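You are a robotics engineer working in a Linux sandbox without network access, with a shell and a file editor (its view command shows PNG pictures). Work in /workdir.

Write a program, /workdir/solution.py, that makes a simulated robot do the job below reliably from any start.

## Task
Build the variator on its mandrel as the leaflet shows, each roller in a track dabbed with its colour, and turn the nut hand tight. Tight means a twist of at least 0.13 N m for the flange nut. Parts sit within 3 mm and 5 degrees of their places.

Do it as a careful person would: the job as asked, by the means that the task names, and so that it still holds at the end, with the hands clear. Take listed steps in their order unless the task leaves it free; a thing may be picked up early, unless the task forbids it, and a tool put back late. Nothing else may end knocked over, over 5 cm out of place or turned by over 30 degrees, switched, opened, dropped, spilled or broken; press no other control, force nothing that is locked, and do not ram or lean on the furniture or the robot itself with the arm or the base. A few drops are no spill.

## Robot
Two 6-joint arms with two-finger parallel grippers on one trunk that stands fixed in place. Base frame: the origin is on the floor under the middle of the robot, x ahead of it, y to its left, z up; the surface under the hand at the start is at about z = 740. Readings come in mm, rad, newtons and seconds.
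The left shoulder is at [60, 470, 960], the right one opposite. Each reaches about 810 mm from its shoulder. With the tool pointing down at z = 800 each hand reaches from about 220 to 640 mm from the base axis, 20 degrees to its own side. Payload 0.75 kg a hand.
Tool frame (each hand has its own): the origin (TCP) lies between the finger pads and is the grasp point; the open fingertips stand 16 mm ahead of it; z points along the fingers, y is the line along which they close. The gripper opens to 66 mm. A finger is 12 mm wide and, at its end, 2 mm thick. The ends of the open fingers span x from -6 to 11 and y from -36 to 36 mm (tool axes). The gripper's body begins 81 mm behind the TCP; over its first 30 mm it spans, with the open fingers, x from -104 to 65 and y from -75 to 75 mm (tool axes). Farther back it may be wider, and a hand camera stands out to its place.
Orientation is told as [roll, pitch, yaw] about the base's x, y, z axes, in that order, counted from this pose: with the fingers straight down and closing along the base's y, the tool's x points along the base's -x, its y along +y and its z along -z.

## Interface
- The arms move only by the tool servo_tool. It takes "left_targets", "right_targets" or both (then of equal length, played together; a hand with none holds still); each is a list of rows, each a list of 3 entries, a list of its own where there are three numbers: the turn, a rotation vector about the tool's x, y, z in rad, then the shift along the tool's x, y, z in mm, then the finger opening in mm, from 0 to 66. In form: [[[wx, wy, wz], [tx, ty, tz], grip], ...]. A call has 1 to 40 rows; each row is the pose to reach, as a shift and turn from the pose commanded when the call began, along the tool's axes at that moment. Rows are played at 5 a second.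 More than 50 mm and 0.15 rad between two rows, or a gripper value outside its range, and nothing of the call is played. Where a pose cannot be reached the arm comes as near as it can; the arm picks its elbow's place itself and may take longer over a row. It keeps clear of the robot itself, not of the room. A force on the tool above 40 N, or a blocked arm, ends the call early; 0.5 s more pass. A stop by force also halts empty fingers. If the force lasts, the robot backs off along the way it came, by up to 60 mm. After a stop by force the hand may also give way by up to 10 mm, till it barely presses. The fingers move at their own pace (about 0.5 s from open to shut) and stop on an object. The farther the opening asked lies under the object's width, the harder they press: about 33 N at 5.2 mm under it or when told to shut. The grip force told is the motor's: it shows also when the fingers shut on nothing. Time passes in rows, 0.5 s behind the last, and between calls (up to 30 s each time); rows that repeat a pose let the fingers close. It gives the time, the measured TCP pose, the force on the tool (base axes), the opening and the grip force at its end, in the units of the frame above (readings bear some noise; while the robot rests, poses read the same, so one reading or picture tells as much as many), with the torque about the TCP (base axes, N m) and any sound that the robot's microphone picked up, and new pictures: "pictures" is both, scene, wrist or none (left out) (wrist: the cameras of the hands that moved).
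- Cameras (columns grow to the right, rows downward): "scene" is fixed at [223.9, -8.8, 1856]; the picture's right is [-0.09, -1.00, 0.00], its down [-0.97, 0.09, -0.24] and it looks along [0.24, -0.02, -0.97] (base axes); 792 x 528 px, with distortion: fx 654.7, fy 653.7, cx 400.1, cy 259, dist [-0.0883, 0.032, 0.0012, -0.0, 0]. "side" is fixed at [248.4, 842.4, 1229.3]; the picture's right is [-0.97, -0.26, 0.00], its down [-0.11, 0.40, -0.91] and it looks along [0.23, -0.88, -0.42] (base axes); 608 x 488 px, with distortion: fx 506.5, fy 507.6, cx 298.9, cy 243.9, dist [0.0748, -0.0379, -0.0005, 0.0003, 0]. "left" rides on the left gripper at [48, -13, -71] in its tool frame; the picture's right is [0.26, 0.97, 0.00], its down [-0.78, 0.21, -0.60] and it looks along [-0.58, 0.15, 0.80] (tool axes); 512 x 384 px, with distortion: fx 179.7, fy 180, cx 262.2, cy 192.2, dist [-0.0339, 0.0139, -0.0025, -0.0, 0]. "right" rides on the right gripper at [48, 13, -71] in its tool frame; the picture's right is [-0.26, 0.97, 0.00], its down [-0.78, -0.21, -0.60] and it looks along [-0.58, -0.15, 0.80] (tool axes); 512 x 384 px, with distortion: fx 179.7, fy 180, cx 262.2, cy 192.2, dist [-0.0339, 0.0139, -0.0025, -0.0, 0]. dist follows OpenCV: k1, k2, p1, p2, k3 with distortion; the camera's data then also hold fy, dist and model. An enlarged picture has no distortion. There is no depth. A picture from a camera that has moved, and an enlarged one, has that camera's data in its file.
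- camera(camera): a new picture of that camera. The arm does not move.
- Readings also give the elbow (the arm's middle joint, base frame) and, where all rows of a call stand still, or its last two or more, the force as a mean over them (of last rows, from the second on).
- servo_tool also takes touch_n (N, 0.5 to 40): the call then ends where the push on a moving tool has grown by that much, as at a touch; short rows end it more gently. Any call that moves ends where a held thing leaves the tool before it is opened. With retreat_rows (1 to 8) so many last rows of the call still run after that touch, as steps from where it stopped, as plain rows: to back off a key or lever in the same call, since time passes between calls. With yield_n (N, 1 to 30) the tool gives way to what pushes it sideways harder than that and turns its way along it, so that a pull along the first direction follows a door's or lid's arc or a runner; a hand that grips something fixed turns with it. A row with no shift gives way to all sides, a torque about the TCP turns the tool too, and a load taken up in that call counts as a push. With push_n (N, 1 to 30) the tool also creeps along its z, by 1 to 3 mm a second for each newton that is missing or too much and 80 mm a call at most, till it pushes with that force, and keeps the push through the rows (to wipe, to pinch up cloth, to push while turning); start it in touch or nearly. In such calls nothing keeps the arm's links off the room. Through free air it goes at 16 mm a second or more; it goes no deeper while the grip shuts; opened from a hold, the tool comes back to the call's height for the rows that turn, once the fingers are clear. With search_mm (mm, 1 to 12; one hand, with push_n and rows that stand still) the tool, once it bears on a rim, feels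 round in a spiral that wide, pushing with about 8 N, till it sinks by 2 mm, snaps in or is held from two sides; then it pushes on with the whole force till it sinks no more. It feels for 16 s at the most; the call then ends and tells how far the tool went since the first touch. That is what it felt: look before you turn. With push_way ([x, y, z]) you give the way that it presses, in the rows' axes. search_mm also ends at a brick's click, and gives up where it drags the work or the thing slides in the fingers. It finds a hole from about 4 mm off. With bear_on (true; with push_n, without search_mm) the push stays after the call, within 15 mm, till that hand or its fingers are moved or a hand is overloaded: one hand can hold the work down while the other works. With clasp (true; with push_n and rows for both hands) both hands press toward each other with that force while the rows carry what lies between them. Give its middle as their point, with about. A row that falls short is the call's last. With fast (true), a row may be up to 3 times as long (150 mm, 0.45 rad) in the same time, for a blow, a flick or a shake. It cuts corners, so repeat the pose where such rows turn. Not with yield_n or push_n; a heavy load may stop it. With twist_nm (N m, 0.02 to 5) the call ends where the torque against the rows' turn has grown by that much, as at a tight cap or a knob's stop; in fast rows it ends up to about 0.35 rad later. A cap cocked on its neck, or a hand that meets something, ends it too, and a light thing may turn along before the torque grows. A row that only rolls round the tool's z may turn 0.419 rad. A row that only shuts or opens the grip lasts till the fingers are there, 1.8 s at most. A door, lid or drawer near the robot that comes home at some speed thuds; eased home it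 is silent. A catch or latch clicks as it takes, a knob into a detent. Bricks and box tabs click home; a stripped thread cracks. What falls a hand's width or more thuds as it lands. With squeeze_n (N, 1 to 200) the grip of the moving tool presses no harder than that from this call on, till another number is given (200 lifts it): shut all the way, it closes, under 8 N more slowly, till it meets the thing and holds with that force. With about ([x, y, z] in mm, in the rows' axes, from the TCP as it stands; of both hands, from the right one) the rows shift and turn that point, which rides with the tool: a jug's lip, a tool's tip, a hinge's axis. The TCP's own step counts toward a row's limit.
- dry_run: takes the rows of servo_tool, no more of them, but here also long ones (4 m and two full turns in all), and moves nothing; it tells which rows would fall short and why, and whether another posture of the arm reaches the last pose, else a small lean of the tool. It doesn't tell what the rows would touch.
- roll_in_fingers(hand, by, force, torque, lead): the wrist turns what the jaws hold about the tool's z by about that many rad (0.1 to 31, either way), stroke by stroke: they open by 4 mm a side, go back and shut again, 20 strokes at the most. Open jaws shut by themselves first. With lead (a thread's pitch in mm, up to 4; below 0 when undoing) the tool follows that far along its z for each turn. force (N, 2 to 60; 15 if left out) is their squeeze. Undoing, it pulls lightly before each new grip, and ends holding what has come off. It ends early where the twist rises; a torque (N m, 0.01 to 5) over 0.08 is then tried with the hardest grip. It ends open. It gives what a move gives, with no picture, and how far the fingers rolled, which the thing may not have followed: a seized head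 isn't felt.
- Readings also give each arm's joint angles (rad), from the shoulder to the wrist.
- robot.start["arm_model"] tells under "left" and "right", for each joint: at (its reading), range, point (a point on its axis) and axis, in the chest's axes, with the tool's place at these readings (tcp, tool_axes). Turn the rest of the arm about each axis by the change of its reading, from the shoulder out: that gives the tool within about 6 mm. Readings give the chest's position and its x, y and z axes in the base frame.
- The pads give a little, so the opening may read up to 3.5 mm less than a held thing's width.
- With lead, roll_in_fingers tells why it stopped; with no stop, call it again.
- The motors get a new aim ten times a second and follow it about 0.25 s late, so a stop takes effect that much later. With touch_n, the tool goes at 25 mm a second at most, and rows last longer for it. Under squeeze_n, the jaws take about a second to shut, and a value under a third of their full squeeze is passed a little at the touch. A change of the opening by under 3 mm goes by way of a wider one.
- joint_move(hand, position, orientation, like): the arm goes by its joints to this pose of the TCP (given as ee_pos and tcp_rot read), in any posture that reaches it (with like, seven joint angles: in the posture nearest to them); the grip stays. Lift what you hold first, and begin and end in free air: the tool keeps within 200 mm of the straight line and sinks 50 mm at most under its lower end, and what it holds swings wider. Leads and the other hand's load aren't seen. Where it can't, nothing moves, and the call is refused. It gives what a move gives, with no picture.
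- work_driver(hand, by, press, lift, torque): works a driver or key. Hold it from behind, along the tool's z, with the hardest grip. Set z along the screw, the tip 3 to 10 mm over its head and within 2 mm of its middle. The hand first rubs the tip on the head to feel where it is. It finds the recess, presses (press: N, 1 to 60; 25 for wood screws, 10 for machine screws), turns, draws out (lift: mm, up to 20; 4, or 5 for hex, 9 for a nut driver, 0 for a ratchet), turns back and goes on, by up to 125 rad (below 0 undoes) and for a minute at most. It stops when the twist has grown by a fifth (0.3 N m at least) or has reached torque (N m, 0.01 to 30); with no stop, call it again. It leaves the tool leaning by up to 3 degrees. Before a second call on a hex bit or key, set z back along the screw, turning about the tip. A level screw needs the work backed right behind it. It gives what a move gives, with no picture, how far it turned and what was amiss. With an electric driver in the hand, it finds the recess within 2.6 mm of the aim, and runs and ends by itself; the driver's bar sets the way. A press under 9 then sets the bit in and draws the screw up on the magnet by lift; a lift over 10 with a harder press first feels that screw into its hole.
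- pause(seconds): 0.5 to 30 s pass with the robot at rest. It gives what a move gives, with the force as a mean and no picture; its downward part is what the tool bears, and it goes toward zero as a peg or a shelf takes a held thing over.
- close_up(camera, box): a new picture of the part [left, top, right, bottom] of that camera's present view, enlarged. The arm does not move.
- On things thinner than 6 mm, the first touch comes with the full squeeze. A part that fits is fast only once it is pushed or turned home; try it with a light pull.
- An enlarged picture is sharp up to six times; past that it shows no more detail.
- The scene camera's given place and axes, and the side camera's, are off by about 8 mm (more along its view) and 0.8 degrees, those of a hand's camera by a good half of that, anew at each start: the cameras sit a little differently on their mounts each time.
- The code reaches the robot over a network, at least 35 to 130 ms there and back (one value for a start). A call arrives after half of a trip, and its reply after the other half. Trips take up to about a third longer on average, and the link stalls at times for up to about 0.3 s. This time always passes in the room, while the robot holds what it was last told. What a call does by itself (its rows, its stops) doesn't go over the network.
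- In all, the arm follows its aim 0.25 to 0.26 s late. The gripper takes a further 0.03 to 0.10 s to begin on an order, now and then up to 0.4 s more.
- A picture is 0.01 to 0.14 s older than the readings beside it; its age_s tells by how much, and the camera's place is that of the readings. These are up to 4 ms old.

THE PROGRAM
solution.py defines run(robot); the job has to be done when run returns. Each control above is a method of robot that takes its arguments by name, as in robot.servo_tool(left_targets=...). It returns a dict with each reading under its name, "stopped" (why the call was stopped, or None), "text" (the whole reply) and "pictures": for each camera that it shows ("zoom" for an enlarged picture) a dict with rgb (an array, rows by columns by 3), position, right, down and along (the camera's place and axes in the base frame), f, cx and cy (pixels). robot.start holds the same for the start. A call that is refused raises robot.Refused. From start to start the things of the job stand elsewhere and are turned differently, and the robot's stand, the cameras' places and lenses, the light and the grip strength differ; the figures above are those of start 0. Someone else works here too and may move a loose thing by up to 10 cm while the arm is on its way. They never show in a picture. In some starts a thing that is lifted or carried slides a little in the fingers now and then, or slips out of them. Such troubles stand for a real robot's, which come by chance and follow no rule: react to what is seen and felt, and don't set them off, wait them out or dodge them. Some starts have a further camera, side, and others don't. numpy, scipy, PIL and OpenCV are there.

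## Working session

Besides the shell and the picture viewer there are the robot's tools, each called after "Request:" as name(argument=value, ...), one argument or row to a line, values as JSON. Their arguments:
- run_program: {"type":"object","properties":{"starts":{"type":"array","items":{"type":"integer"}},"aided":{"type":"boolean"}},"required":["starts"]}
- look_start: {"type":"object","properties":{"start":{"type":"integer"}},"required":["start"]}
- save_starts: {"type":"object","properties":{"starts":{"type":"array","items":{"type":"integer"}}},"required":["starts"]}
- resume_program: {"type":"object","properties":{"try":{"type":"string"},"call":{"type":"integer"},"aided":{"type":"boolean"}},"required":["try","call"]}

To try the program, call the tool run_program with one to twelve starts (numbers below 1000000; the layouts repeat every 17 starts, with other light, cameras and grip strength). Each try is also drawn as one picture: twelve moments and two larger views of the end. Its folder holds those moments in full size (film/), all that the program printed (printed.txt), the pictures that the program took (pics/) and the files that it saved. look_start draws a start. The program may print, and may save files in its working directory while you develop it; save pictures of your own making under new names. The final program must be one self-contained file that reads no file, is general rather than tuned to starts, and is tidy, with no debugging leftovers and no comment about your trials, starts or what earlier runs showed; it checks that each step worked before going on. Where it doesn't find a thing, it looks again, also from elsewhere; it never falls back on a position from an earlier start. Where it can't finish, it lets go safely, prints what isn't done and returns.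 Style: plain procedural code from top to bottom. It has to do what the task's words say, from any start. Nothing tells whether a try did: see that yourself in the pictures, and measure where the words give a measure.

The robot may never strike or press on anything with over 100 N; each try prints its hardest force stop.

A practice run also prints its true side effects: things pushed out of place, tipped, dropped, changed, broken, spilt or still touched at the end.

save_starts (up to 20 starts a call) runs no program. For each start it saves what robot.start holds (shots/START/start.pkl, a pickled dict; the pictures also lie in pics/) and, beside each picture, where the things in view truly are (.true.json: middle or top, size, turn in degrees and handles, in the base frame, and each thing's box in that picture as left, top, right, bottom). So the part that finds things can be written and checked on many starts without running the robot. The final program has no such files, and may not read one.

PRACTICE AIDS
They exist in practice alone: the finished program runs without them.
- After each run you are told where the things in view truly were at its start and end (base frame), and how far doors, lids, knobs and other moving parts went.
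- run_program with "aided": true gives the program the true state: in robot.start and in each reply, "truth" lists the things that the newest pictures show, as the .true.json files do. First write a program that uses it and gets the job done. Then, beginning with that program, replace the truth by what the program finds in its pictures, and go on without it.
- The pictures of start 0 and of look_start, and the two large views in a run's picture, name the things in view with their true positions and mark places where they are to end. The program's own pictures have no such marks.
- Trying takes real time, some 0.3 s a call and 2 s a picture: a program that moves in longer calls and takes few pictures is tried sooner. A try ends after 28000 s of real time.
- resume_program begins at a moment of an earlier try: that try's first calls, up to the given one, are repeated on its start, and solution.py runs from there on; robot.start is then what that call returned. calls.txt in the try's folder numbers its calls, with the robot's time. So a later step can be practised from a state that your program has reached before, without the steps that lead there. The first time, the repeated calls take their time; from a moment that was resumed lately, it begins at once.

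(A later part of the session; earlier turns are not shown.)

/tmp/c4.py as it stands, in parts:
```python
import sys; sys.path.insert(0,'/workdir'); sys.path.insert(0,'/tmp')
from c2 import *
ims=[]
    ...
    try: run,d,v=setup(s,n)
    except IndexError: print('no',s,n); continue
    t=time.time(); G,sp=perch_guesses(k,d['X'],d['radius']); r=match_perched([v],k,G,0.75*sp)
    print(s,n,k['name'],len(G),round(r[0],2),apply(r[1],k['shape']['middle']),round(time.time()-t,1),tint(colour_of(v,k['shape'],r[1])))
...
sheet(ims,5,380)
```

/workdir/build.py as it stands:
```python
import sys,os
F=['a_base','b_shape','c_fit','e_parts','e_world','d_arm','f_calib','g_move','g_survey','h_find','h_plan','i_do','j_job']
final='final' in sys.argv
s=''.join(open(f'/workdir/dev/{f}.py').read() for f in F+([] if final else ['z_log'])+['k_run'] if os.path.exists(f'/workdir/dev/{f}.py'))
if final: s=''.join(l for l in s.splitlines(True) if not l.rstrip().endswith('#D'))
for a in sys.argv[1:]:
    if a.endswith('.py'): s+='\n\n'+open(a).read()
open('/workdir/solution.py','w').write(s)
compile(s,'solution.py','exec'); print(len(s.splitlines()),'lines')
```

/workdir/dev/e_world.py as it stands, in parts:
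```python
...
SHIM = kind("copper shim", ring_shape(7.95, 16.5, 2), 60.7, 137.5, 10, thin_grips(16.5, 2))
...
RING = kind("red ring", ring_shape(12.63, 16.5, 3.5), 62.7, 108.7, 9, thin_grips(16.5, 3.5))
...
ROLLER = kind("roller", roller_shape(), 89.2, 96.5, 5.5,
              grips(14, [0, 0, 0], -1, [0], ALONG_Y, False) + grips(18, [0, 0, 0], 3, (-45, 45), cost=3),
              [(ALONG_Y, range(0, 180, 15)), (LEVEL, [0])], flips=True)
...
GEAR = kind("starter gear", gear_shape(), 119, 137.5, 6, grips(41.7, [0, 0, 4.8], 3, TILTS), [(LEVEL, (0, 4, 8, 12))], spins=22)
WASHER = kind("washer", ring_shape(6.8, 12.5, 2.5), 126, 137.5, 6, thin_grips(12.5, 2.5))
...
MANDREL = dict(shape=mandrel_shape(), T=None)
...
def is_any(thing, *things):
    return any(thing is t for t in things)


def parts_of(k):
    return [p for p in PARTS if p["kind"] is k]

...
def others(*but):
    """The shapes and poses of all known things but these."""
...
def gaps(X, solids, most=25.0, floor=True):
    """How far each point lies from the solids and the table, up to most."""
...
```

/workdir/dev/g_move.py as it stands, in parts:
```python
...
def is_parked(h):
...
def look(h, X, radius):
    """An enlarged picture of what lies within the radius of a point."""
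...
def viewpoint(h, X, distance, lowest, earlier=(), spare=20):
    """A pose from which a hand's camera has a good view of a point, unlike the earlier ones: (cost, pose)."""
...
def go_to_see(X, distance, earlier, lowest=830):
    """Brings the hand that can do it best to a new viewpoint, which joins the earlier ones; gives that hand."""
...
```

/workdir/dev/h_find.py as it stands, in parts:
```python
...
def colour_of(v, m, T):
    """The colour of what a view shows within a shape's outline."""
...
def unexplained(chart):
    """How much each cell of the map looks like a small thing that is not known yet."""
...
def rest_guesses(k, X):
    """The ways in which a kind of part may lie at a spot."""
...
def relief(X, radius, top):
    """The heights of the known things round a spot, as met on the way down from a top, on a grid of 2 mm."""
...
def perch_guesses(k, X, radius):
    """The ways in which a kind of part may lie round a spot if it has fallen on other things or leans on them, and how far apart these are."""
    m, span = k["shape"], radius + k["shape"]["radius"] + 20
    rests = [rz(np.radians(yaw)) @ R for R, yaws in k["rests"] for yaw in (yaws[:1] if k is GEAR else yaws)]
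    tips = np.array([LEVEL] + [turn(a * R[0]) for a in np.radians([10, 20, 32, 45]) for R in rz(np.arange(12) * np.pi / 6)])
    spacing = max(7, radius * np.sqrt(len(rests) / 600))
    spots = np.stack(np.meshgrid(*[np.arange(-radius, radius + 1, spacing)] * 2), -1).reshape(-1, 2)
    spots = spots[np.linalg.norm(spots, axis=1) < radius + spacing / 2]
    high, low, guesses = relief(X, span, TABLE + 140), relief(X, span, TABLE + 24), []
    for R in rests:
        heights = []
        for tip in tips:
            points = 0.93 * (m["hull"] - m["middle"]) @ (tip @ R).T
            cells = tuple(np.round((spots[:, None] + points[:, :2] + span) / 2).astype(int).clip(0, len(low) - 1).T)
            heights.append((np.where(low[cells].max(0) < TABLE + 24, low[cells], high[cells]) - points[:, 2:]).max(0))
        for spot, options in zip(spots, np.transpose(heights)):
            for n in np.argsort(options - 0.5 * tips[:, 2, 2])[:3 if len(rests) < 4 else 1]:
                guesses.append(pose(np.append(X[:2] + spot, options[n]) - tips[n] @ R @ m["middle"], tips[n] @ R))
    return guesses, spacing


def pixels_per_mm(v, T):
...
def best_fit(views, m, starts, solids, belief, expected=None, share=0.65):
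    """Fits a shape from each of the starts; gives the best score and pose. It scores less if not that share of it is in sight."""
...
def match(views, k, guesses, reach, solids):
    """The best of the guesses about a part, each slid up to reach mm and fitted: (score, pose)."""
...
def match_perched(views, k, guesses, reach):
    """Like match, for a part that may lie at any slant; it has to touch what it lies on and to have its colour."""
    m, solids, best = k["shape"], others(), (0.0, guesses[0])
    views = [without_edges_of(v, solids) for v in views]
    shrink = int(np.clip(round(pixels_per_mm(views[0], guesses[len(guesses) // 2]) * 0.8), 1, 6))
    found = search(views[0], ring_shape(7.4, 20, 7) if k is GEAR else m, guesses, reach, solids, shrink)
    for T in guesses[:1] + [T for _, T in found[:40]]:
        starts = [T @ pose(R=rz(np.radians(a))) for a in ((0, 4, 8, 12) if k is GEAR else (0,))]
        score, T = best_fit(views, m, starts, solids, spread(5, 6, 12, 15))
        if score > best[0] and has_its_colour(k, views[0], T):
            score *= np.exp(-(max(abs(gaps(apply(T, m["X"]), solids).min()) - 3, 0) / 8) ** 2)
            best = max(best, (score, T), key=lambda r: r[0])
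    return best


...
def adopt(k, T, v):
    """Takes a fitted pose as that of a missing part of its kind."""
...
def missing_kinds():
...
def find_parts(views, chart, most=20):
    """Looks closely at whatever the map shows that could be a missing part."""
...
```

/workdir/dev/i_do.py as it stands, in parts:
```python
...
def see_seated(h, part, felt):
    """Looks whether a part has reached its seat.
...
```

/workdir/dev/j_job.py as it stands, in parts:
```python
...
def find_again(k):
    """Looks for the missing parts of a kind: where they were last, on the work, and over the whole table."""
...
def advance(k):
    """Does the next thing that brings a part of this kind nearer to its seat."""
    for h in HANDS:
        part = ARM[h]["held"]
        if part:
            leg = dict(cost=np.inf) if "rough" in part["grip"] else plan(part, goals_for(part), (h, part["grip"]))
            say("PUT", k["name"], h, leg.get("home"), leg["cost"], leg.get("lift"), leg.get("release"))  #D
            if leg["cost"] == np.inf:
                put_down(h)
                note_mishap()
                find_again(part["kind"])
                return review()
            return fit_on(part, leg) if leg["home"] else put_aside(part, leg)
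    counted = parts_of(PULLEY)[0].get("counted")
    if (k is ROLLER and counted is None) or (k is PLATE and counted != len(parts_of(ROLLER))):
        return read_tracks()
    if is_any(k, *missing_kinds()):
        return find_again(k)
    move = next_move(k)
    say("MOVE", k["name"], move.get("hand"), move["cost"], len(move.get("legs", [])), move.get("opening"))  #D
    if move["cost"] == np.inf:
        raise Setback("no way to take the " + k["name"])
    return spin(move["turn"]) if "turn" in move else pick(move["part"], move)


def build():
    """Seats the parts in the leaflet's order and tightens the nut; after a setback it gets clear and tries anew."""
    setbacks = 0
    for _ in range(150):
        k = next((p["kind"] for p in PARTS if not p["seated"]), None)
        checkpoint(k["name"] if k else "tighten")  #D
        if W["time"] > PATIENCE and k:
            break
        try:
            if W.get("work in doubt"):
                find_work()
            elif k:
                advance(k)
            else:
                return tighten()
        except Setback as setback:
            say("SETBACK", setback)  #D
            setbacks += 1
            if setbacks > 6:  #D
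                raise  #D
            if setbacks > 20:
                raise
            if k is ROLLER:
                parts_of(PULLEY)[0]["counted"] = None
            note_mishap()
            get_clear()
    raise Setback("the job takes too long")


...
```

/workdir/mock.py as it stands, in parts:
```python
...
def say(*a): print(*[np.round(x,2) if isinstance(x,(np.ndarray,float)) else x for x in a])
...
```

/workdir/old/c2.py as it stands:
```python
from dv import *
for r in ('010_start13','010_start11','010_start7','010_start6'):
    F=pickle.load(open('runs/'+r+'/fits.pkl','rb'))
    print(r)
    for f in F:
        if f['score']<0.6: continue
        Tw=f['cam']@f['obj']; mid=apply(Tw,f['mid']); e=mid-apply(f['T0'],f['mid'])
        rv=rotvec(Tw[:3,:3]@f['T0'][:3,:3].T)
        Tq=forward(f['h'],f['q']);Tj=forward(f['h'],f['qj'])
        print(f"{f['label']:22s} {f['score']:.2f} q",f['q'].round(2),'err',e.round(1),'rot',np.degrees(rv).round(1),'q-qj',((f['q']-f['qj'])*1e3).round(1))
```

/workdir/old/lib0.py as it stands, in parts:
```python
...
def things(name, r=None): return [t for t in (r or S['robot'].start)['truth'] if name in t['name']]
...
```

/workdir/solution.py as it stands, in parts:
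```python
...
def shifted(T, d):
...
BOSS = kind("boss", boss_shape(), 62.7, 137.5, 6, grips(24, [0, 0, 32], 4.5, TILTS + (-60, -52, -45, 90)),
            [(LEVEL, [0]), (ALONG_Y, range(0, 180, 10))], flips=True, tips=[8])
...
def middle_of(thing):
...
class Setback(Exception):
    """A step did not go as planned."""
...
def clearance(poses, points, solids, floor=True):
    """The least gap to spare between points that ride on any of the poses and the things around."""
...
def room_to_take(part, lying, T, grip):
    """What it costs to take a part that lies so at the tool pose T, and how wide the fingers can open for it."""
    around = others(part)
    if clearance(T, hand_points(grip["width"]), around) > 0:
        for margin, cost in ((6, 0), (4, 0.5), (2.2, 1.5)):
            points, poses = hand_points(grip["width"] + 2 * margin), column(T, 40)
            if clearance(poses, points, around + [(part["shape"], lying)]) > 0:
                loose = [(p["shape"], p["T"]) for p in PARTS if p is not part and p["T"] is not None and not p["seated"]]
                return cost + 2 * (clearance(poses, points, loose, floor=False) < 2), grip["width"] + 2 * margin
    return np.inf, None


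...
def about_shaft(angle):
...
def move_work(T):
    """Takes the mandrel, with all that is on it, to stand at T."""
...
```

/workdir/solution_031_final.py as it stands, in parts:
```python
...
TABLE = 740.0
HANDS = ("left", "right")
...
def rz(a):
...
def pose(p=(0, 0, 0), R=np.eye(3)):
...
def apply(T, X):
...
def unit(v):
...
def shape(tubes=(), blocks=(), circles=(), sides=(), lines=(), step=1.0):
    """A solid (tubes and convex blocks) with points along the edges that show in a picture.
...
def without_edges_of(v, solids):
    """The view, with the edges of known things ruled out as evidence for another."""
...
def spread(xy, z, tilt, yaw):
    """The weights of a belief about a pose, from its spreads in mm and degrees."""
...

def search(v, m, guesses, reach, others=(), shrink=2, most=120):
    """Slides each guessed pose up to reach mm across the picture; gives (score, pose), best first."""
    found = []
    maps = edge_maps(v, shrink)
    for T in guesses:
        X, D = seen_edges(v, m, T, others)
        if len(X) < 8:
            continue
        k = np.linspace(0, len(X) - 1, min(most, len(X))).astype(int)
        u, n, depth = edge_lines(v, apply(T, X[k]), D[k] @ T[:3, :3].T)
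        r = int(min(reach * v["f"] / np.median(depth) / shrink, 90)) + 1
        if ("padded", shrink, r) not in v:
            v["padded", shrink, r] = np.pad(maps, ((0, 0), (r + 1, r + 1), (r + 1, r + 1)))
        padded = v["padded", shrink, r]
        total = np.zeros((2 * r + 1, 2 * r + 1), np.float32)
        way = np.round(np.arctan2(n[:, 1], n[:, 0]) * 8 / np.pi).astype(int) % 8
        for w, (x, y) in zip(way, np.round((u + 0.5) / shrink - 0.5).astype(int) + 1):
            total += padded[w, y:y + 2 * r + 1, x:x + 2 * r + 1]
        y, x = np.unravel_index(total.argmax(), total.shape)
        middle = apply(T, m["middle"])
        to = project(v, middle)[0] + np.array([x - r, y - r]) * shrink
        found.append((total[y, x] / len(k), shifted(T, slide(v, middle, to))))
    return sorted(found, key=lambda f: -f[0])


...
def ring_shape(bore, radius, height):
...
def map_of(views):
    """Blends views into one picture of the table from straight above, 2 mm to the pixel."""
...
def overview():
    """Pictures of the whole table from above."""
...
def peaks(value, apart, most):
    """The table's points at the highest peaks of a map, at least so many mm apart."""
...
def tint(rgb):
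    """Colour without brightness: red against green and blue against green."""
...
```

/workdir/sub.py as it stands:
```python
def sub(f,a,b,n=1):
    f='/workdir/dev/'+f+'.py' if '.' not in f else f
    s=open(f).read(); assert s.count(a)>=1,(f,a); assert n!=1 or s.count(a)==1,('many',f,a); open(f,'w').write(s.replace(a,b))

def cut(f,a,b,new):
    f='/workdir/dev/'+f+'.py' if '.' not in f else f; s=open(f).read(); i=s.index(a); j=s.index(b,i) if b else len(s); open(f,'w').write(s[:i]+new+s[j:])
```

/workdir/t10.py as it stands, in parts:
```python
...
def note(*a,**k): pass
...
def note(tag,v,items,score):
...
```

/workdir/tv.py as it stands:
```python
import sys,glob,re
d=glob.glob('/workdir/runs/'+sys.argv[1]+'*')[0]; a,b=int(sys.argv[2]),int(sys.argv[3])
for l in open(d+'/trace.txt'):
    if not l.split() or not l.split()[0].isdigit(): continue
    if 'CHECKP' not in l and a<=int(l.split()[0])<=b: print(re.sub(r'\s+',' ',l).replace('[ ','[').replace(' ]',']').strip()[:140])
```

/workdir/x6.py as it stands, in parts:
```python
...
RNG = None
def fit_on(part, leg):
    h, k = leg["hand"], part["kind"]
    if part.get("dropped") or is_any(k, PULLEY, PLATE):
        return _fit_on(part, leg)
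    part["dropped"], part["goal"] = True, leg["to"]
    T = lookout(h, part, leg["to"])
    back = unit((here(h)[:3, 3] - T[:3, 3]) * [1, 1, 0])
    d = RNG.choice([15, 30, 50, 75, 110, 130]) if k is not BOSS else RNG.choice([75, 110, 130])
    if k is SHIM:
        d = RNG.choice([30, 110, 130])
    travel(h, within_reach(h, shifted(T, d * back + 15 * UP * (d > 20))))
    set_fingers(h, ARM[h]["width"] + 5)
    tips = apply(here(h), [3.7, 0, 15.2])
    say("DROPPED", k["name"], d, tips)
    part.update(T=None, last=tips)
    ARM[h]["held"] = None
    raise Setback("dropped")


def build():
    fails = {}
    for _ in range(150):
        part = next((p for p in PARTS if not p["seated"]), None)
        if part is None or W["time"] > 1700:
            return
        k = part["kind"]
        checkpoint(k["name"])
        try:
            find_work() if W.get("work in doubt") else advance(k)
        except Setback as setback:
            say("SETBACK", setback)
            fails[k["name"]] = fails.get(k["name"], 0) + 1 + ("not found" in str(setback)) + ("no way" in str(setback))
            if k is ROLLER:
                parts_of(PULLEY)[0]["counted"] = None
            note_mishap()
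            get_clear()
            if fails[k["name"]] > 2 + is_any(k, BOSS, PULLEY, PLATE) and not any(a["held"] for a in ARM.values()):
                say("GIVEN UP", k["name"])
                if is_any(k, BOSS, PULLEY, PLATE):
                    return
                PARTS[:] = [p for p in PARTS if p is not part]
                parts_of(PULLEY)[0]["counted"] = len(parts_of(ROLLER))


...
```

View /workdir/pics/m.png

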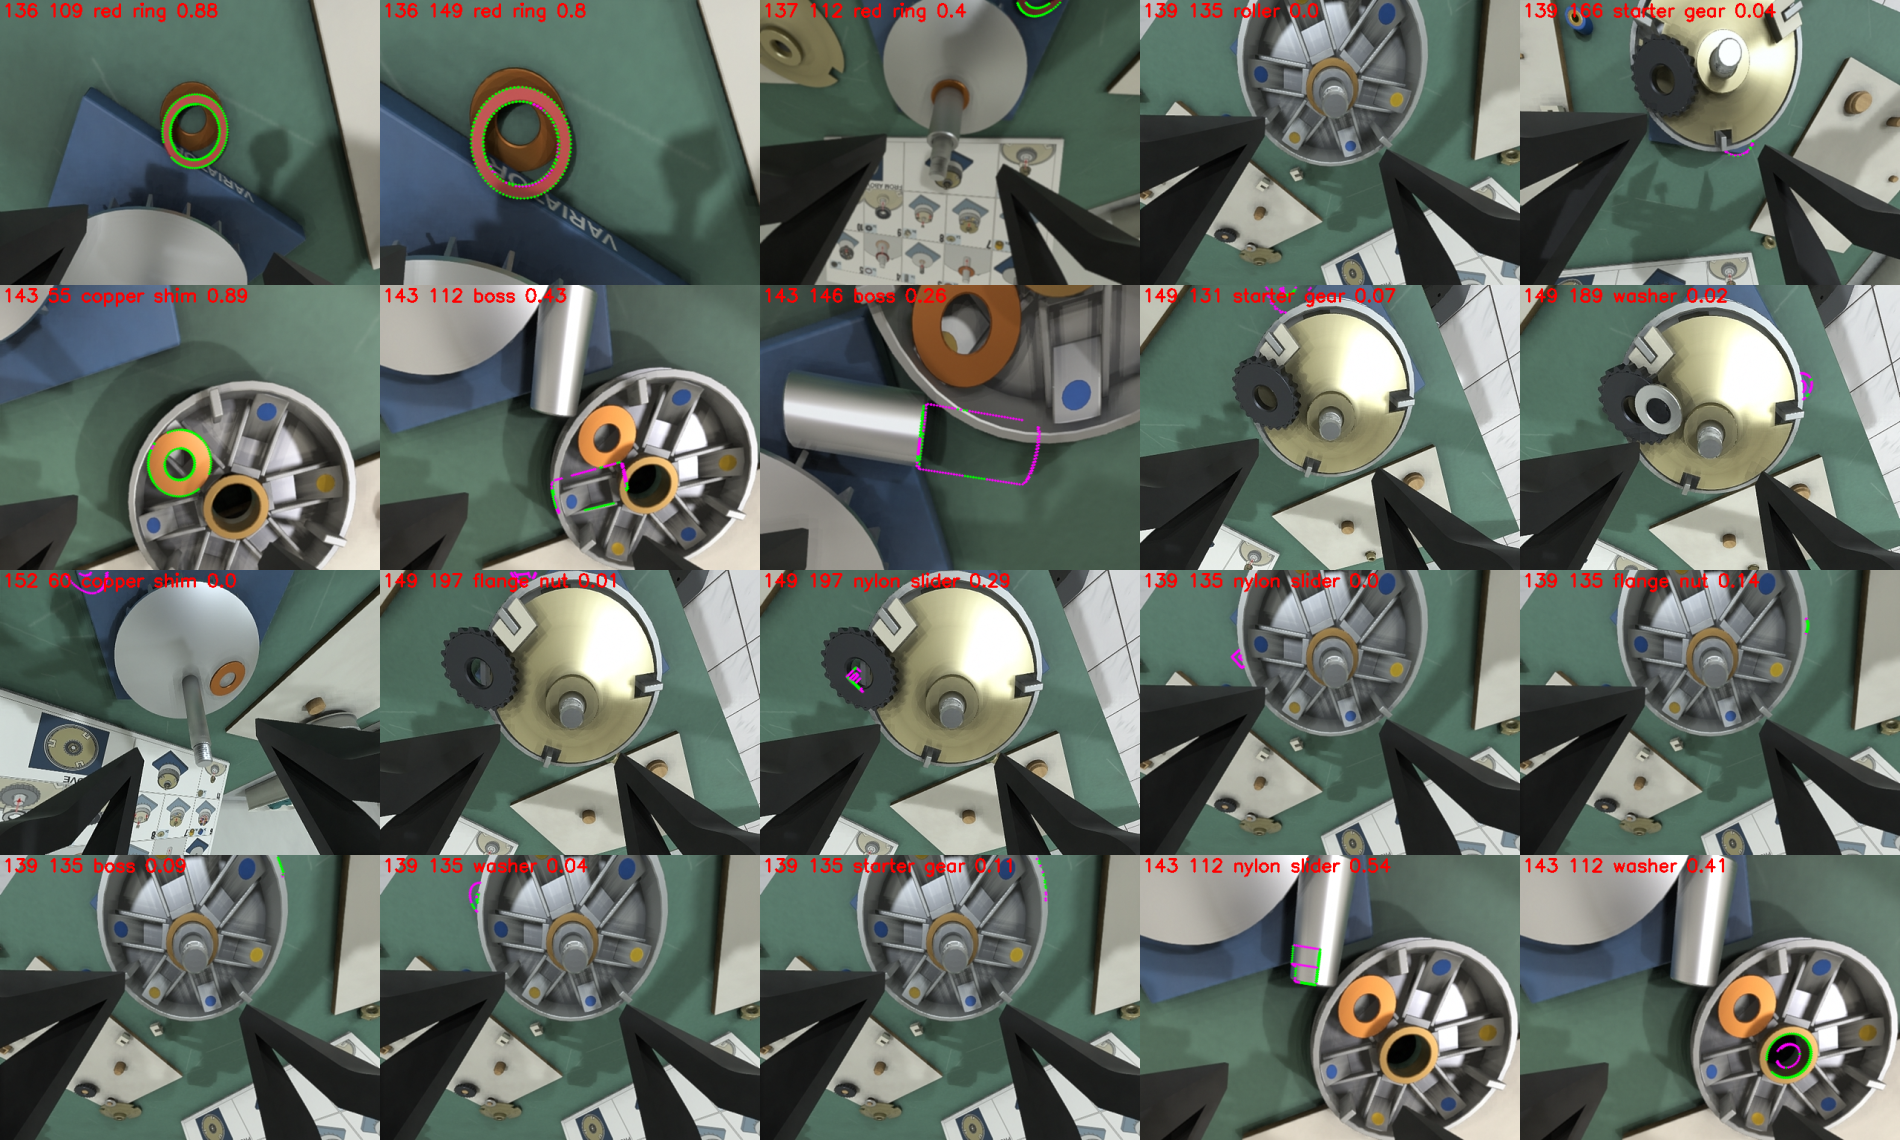

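```bash
cd /workdir && cat > /tmp/ed9.py <<'E'
import sys; sys.path.insert(0,'/workdir')
from sub import sub,cut
cut('h_find','    high, low, guesses =','    return guesses, spacing','''    layers, guesses = np.array([relief(X, span, TABLE + 140), relief(X, span, TABLE + 30)]), []
    for R in rests:
        heights = []
        for tip in tips:
            points = 0.93 * (m["hull"] - m["middle"]) @ (tip @ R).T
            x, y = np.round((spots[:, None] + points[:, :2] + span) / 2).astype(int).clip(0, layers.shape[1] - 1).T
            heights.append((layers[:, x, y] - points[:, 2:]).max(1))
        for spot, (over, under) in zip(spots, np.transpose(heights, (2, 1, 0))):
            for options in [over] + [under] * int(under.min() < min(over.min() - 3, TABLE + 30)):
                for n in np.argsort(options - 0.5 * tips[:, 2, 2])[:3 if len(rests) < 4 else 1]:
                    guesses.append(pose(np.append(X[:2] + spot, options[n]) - tips[n] @ R @ m["middle"], tips[n] @ R))
''')
sub('h_find','found = search(views[0], ring_shape(7.4, 20, 7) if k is GEAR else m, guesses, reach, solids, shrink)','''sketch = ring_shape(7.4, 20, 7) if k is GEAR else m
    found = search(views[0], sketch, guesses, reach, solids, shrink, least=0.2 * len(sketch["X"]))''')
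sub('c_fit','shrink=2, most=120):','shrink=2, most=120, least=8):')
sub('c_fit','''        if len(X) < 8:
            continue
        k = np.linspace''','''        if len(X) < least:
            continue
        k = np.linspace''')
E
python3 /tmp/ed9.py && sed -i "s/G,sp=perch_guesses(k,d\['X'\],d\['radius'\])/G,sp=perch_guesses(k,d['X'],max(45,d['radius']))/" /tmp/c4.py && python3 /tmp/c4.py
```

```text
136 109 red ring 555 0.88 [474.92  79.15 748.79] 2.4 [ 0.82 -0.04]
136 149 red ring 528 0.8 [474.39  79.01 750.02] 2.3 [ 0.8  -0.04]
137 112 red ring 2079 0.39 [598.41 198.83 759.03] 4.8 [ 0.79 -0.11]
139 135 roller 2545 0.0 [350.59  42.28 748.34] 5.5 [-0.04 -0.03]
139 166 starter gear 2079 0.59 [387.06  97.42 853.28] 6.4 [-0.06  0.03]
143 55 copper shim 498 0.89 [469.37 156.03 760.83] 1.9 [ 0.44 -0.62]
143 112 boss 2534 0.5 [477.36  92.54 771.74] 7.5 [ 0.02 -0.04]
143 146 boss 2617 0.66 [472.43  95.77 769.02] 7.5 [ 0.02 -0.04]
149 131 starter gear 2076 0.82 [397.2   71.08 835.77] 6.9 [-0.29 -0.13]
149 189 washer 2001 0.98 [344.54  79.23 842.33] 4.7 [ 0.03 -0.31]
152 60 copper shim 2091 0.81 [516.17  -7.36 797.32] 4.5 [ 0.42 -0.66]
149 197 flange nut 2953 0.32 [424.36 -43.68 767.41] 8.5 [-0.15 -0.06]
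149 197 nylon slider 3596 0.27 [353.93 -23.14 866.01] 10.7 [-0.01 -0.09]
139 135 nylon slider 3596 0.48 [345.48 135.36 838.23] 9.7 [-0.05  0.04]
139 135 flange nut 2952 0.49 [406.31 132.29 863.67] 7.7 [-0.06 -0.  ]
139 135 boss 2755 0.3 [364.63  98.29 844.  ] 7.7 [-0.05 -0.05]
139 135 washer 2007 0.77 [414.64 103.32 848.69] 4.1 [-0.04 -0.01]
139 135 starter gear 2079 0.81 [441.62 114.62 814.82] 5.6 [-0.07 -0.05]
143 112 nylon slider 3334 0.62 [475.04 113.84 762.46] 9.0 [ 0.   -0.03]
143 112 washer 516 0.41 [449.04 171.54 773.33] 1.7 [ 0.08 -0.45]
```

View /workdir/pics/m.png

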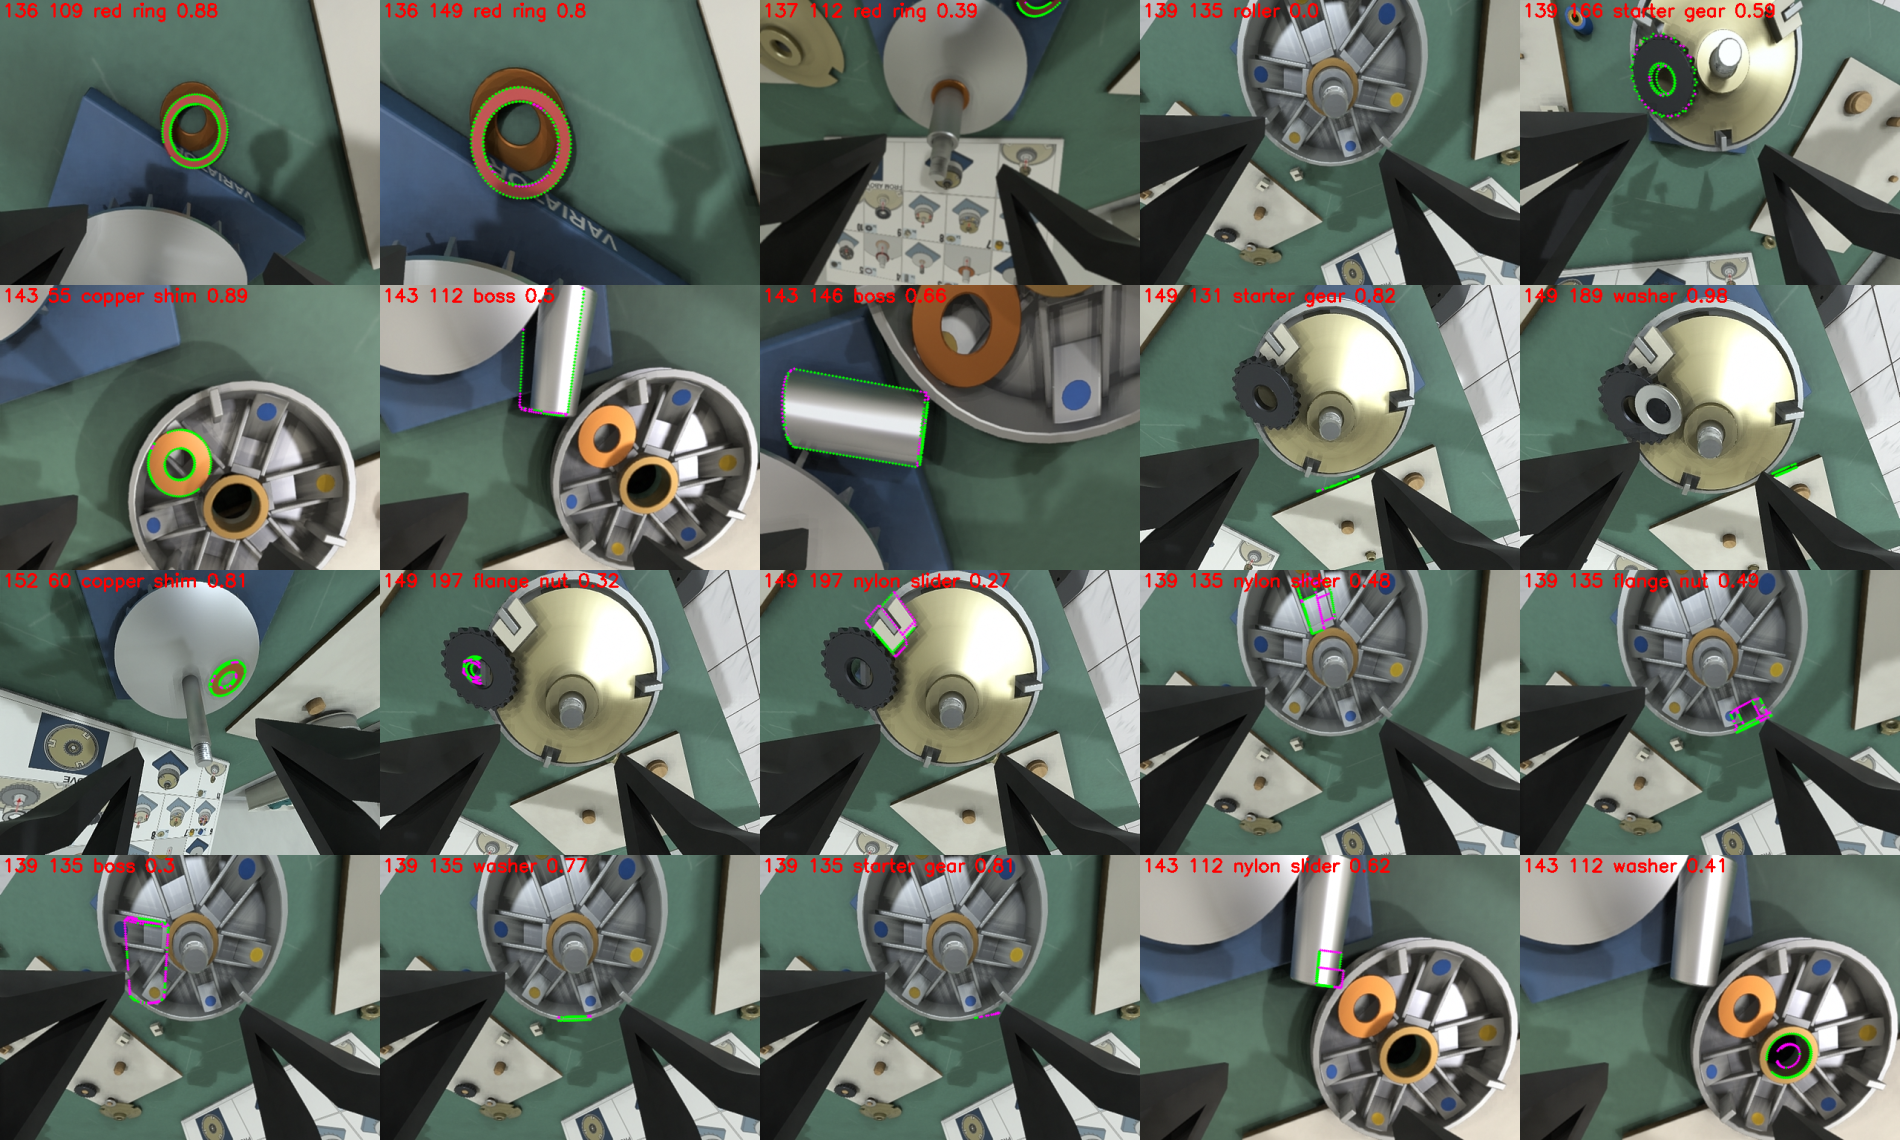

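```bash
cd /workdir && cat > /tmp/ed10.py <<'E'
import sys; sys.path.insert(0,'/workdir')
from sub import sub,cut
cut('h_find','def has_its_colour','def read_colour','''def is_telling(k, v, T):
    """Whether a match counts: the part has to have its colour, and a flat one must not be seen edge on, when it looks like any line."""
    if is_any(k, SHIM, RING, GEAR, WASHER) and abs(T[:3, 2] @ unit(v["T"][:3, 3] - T[:3, 3])) < 0.45:
        return False
    red, blue = tint(colour_of(v, k["shape"], T))
    return abs(red - blue) > 0.33 if k is ROLLER else red > 0.25 if is_any(k, SHIM, RING) else True


def match_perched(views, k, guesses, reach):
    """Like match, for a part that may lie at any slant on other things."""
    m, solids, best, tried = k["shape"], others(), (0.0, guesses[0]), []
    views = [without_edges_of(v, solids) for v in views]
    shrink = int(np.clip(round(pixels_per_mm(views[0], guesses[len(guesses) // 2]) * 0.8), 1, 6))
    sketch = ring_shape(7.4, 20, 7) if k is GEAR else m
    found = search(views[0], sketch, guesses, reach, solids, shrink, least=0.2 * len(sketch["X"]))
    for T in guesses[:1] + [T for _, T in found[:400]]:
        if len(tried) < 50 and sum(np.linalg.norm(T[:3, 3] - X) < 8 for X in tried) < 8 and is_telling(k, views[0], T):
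            tried.append(T[:3, 3])
            starts = [T @ pose(R=rz(np.radians(a))) for a in ((0, 4, 8, 12) if k is GEAR else (0,))]
            score, T = best_fit(views, m, starts, solids, spread(5, 6, 12, 15))
            score *= np.exp(-(max(abs(gaps(apply(T, m["X"]), solids).min()) - 3, 0) / 8) ** 2)
            best = (score, T) if score > best[0] and is_telling(k, views[0], T) else best
    return best


''')
cut('h_find','def examine','def check_stands','''def in_view_of_a_hand(X, distance):
    return any(viewpoint(h, X, distance, 830)[1] is not None for h in HANDS)


def examine(X, radius, kinds):
    """Takes a close look at a spot, and notes the missing part that lies there; a doubtful match has to hold from a second side."""
    size, earlier = max(k["shape"]["radius"] for k in kinds), []
    if not in_view_of_a_hand(X, 150 + size):
        return
    v = look(go_to_see(X, 150 + size, earlier), X, radius + size + 5)
    results = [(*match([v], k, rest_guesses(k, X), radius + 0.4 * k["shape"]["radius"], others()), k) for k in kinds]
    score, T, k = max(results, key=lambda r: r[0])
    note("examine " + k["name"], v, [(k["shape"], T)], [r[0] for r in results], X=X, kinds=[k["name"] for k in kinds], radius=radius)  #D
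    if 0.5 < score < 0.7:
        X = apply(T, k["shape"]["middle"])
        second, guesses = look(go_to_see(X, 130 + size, earlier), X, k["shape"]["radius"] + 15), [T] + rest_guesses(k, X)
        both, T = match([second, v], k, guesses, 8, others())
        score, G = match([second], k, [T] + guesses[1:], 8, others())
        note("examine2 " + k["name"], second, [(k["shape"], T)], [both, score])  #D
        score, T = (both, T) if both > 0.55 else (score * (both > 0.35), G)
    if score > 0.52:
        adopt(k, T, v)


def examine_perches(X, radius, k, earlier):
    """Looks round a spot for a part that has fallen on other things or leans on them; a match has to hold from a second side."""
    size = k["shape"]["radius"]
    if not is_any(k, *missing_kinds()) or not in_view_of_a_hand(X, 120 + radius):
        return
    v = look(go_to_see(X, 120 + radius, earlier), X, radius + size + 10)
    guesses, spacing = perch_guesses(k, X, radius)
    score, T = match_perched([v], k, guesses, 0.75 * spacing)
    note("examine perch " + k["name"], v, [(k["shape"], T)], score, X=X, radius=radius)  #D
    if score > 0.35:
        X = apply(T, k["shape"]["middle"])
        second = look(go_to_see(X, 130 + size, earlier[-1:]), X, size + 20)
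        score, G = match_perched([second], k, [T] + perch_guesses(k, X, 14)[0], 6)
        both, T = max((match_perched([second, v], k, [start], 3) for start in (G, T)), key=lambda r: r[0])
        note("examine perch2 " + k["name"], second, [(k["shape"], T)], [score, both])  #D
        if both > 0.55 or (score > 0.65 and both > 0.35):
            adopt(k, T if both > 0.55 else G, second)


''')
cut('j_job','def find_again','''

# ---------------------------------------------------------------- the job''','''def find_again(k):
    """Looks for the missing parts of a kind: where they were last, on the work, and over the whole table; then all that from other sides."""
    work, sides = apply(MANDREL["T"], [0, 0, 60]), {}
    for _ in range(3):
        for n, part in enumerate(parts_of(k)):
            if part["T"] is None and part["last"] is not None:
                X, to_work = np.append(part["last"][:2], TABLE + 9), np.linalg.norm((part["last"] - work)[:2])
                if part["goal"] is not None and to_work < 70:
                    see_seated(HANDS[int(is_parked("left"))], part, False)
                if part["T"] is None and to_work > 60:
                    examine(X, 45, [k])
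                    examine_perches(X, 55, k, sides.setdefault(n, []))
                if to_work < 130:
                    examine_perches(work, 90, k, sides.setdefault("work", []))
        if is_any(k, *missing_kinds()):
            views = overview()
            chart = map_of(views)
            find_parts(views, chart, 12)
            for X in peaks(unexplained(chart), 50, 3):
                examine_perches(X, 35, k, [])
            examine_perches(work, 90, k, sides.setdefault("work", []))
        if not is_any(k, *missing_kinds()):
            return
    raise DeadEnd("the " + k["name"] + " was not found")
''')
sub('d_arm','''def take_in''','''class DeadEnd(Exception):
    """The job cannot be finished."""


def take_in''')
sub('k_run','except (Setback, robot.Refused)','except (Setback, DeadEnd, robot.Refused)')
E
python3 /tmp/ed10.py && python3 /tmp/c4.py | cut -c1-80; python3 tv.py 033_start136 0 10000 | grep -n -A28 'v96 ' | cut -c1-170
```

```text
136 109 red ring 555 0.88 [474.92  79.15 748.79] 1.7 [ 0.82 -0.04]
136 149 red ring 528 0.8 [474.39  79.01 750.02] 1.5 [ 0.8  -0.04]
137 112 red ring 2079 0.39 [598.41 198.83 759.03] 4.1 [ 0.79 -0.11]
139 135 roller 2545 0.0 [350.59  42.28 748.34] 5.0 [-0.04 -0.03]
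139 166 starter gear 2079 0.59 [387.06  97.42 853.28] 6.2 [-0.06  0.03]
143 55 copper shim 498 0.89 [469.37 156.03 760.83] 1.7 [ 0.44 -0.62]
143 112 boss 2534 0.5 [477.36  92.54 771.74] 7.3 [ 0.02 -0.04]
143 146 boss 2617 0.66 [472.43  95.77 769.02] 7.6 [ 0.02 -0.04]
149 131 starter gear 2076 0.71 [380.62 -15.59 851.9 ] 7.4 [-0.06  0.02]
149 189 washer 2001 0.68 [371.03  -7.65 857.76] 4.9 [-0.03 -0.03]
152 60 copper shim 2091 0.81 [516.17  -7.36 797.32] 4.2 [ 0.42 -0.66]
149 197 flange nut 2953 0.32 [424.36 -43.68 767.41] 9.2 [-0.15 -0.06]
149 197 nylon slider 3596 0.29 [354.51 -26.05 858.27] 11.2 [-0.01 -0.09]
139 135 nylon slider 3596 0.48 [345.48 135.36 838.23] 10.1 [-0.05  0.04]
139 135 flange nut 2952 0.49 [406.31 132.29 863.67] 8.5 [-0.06 -0.  ]
139 135 boss 2755 0.3 [364.63  98.29 844.  ] 8.6 [-0.05 -0.05]
139 135 washer 2007 0.35 [380.79 162.59 830.49] 4.6 [-0.04  0.01]
139 135 starter gear 2079 0.27 [393.   102.43 839.9 ] 5.9 [-0.03 -0.03]
143 112 nylon slider 3334 0.62 [475.04 113.84 762.46] 8.6 [ 0.   -0.03]
143 112 washer 516 0.41 [449.04 171.54 773.33] 1.8 [ 0.08 -0.45]
48:162 215 examine copper shim v96 [0.92]
49-162 215 MOVE copper shim left 15.71 1 45.
50-164 221 loose copper shim v97 0.62
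51-164 221 moved [-0.28 0.6 -0.55 -3.38 0.83 -0.05]
52-167 225 settled [-0.02 1.41 -1.39] [-2.1 2.9 3.5]
53-170 229 settled [-4.54 3.49 -11.78] [-5.3 5.4 13.8]
54-173 232 SETBACK stopped in row 2 (left hand): the force on the tool passed its limit at 40 N (the readings are from after the stop); the com
55-175 237 MOVE copper shim left 16.85 1 45.
56-177 243 loose copper shim v98 0.77
57-177 243 moved [0.5 0.13 0.66 2.35 -2.47 -0.]
58-180 247 settled [-4.18 0.49 -8.44] [-6.1 6.4 12.5]
59-183 251 settled [-3.37 2.59 -9.] [-5.1 6.2 17.4]
60-186 254 settled [-1.06 0.74 -1.55] [1.7 0.8 8.7]
61-187 256 crept to [1.06 -0.64 1.55] force [1.8 2.3 8.1]
62-188 257 closed 7.4 for 33.
63-188 257 SETBACK the fingers did not close on the part
64-191 262 GIVEN UP copper shim
65-191 262 MOVE boss left 12.9 1 36
66-193 266 loose boss v99 0.72
67-193 266 moved [-0.34 -0.21 0.01 -0.04 -0.08 0.]
68-196 270 settled [1.58 -0.57 1.43] [-3.9 1.9 1.4]
69-199 274 settled [0.53 -0.4 0.78] [0.8 0. 3.]
70-200 275 closed 23.3 for 24
71-202 276 held boss v100 0.79
72-202 276 slid [0.48 -0.3 -0.52 0.25 0.2 -0.14] width 23.3
73-202 276 PUT boss left True 11.63 0 32
74-204 283 DROPPED boss 110 [532.77 129.81 939.21]
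75-204 283 SETBACK dropped
76-209 290 examine boss v101 [0.71]
```

```bash
cd /workdir && cat > /tmp/ed11.py <<'E'
import sys; sys.path.insert(0,'/workdir')
from sub import sub,cut
sub('h_plan','''                return cost + 2 * (clearance(poses, points, loose, floor=False) < 2), grip["width"] + 2 * margin''','''                cost += 2 * (clearance(poses, points, loose, floor=False) < 2)
                cost += max(4 - clearance(poses, points, [(MANDREL["shape"], MANDREL["T"])], floor=False), 0)
                return cost, grip["width"] + 2 * margin''')
sub('j_job','''        raise Setback("no way to take the " + k["name"])''','''        for part in [p for p in parts_of(k) if not p["seated"]]:
            part.update(T=None, last=middle_of(part))
        raise Setback("no way to take the " + k["name"])''')
sub('k_run','''    except (Setback, DeadEnd, robot.Refused) as trouble:
        print("Stopped:", trouble)
''','''    except Exception as trouble:
        print("Stopped:", trouble)
        import traceback; traceback.print_exc()  #D
''')
s=open('/workdir/x6.py').read()
s=s.replace('''    if part.get("dropped") or''','''    if is_any(k, RING, WASHER) and not part.get("shoved"):
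        part["shoved"] = True
        move_work(shifted(about_shaft(RNG.uniform(-0.3, 0.3)) @ MANDREL["T"], rz(RNG.uniform(1.6, 4.7))[:, 0] * RNG.uniform(30, 95)))
        say("SHOVED")
        return
    if part.get("dropped") or''').replace('except Setback as setback','except (Setback, DeadEnd) as setback').replace('+ ("not found" in str(setback))','+ 3 * ("not found" in str(setback))').replace('W["time"] > 1700','W["time"] > 1300')
s=s.replace('RNG.choice([15, 30, 50, 75, 110, 130]) if k is not BOSS else RNG.choice([75, 110, 130])','RNG.choice([30, 50, 75, 90]) if k is not BOSS else RNG.choice([75, 110])').replace('RNG.choice([30, 110, 130])','RNG.choice([30, 75, 90])')
open('/workdir/x7.py','w').write(s)
E
python3 /tmp/ed11.py && sed -i 's/    for _ in range(3):\n        for n, part/X/' dev/j_job.py && python3 build.py x7.py && sed -i 's/^    work, sides = apply(MANDREL\["T"\], \[0, 0, 60\]), {}\n//' solution.py && python3 - <<'E'
s=open('/workdir/solution.py').read()
a='''[0, 0, 60]), {}
    for _ in range(3):'''
assert a in s
open('/workdir/solution.py','w').write(s.replace(a,a.replace('3','1')))
E
python3 -m pyflakes solution.py 2>&1 | head; cat mock.py | head -30; python3 p3.py 5 40 2>&1 | tail -5
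```

```text
2513 lines
python3.13: No module named pyflakes
from p2 import *
import dv
exec(compile(open('/workdir/dev/j_job.py').read(),'dev/j_job.py','exec'),dv.__dict__)
from dv import tighten,advance
def say(*a): print(*[np.round(x,2) if isinstance(x,(np.ndarray,float)) else x for x in a])
def note(*a,**k): pass
def checkpoint(*a): pass
dv.say=say; dv.note=note; dv.checkpoint=checkpoint
class Mock:
    Refused=ValueError; t=0; calls=0
    def __init__(s): s.cmd={h:forward(h,ARM[h]['q']+lag(ARM[h]['q'],0)) for h in HANDS}; s.w={h:ARM[h]['width'] for h in HANDS}; s.obj=16.; s.floor=750; s.stop=None
    def servo_tool(s,**k):
        r=dict(stopped=None)
        for h in HANDS:
            rows=k.get(h+'_targets')
            if rows:
                assert len(rows)<=40; last=np.eye(4)
                for w,t,g in rows:
                    D=pose(t,turn(w)); d=inv(last)@D; assert np.linalg.norm(d[:3,3])<=50 and np.linalg.norm(rotvec(d[:3,:3]))<=0.15,d; last=D
                s.t+=0.2*len(rows)+0.5
                if 'twist_nm' in k and s.stop and s.stop(): r['stopped']='torque'; D=np.eye(4)
                s.cmd[h]=s.cmd[h]@D; s.w[h]=max(g,s.obj)
                if 'push_n' in k:
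                    way=s.cmd[h][:3,:3]@k['push_way']; room=max(apply(tool_pose(h,ARM[h]['q']),[3.7,0,15])[2]-s.floor,0)
                    s.cmd[h]=shifted(s.cmd[h],way*min(3.1*len(rows)-1.8,room))
            q=inverse(h,s.cmd[h]); q=q-lag(q,ARM[h]['way']); T=forward(h,q)
            r.update({h+'_ee_pos':T[:3,3],h+'_tcp_rot':Rotation.from_matrix(T[:3,:3]@DOWN.T).as_euler('xyz'),h+'_width':s.w[h],h+'_ft_force':[0,0,0],h+'_wrist_torque':[0,0,0]})
        return r
if __name__=='__main__':
    for run in ('030_start85','030_start93'):
131 520 starter gear legs1 12 [404. -85. 744.] [0. 0. 1.] toM [  84. -172.] near 60 0 reach [652, 516] M [466, 628] 0s
129 189 red ring legs1 13 [372. 259. 742.] [0. 0. 1.] toM [-25. 129.] near 47 1 reach [376, 792] M [471, 680] 0s
121 566 washer legs1 16 [ 521. -185.  750.] [0. 0. 1.] toM [-249. -120.] near 60 0 reach [801, 542] M [540, 660] 0s
133 868 flange nut legs1 13 [425.  66. 746.] [0. 0. 1.] toM [-138.   39.] near 51 1 reach [544, 648] M [657, 727] 0s
133 417 roller turn-legs2 31 [ 428. -186.  756.] [0. 0. 1.] toM [-179. -208.] near 60 0 reach [752, 465] M [658, 727] 2s
```

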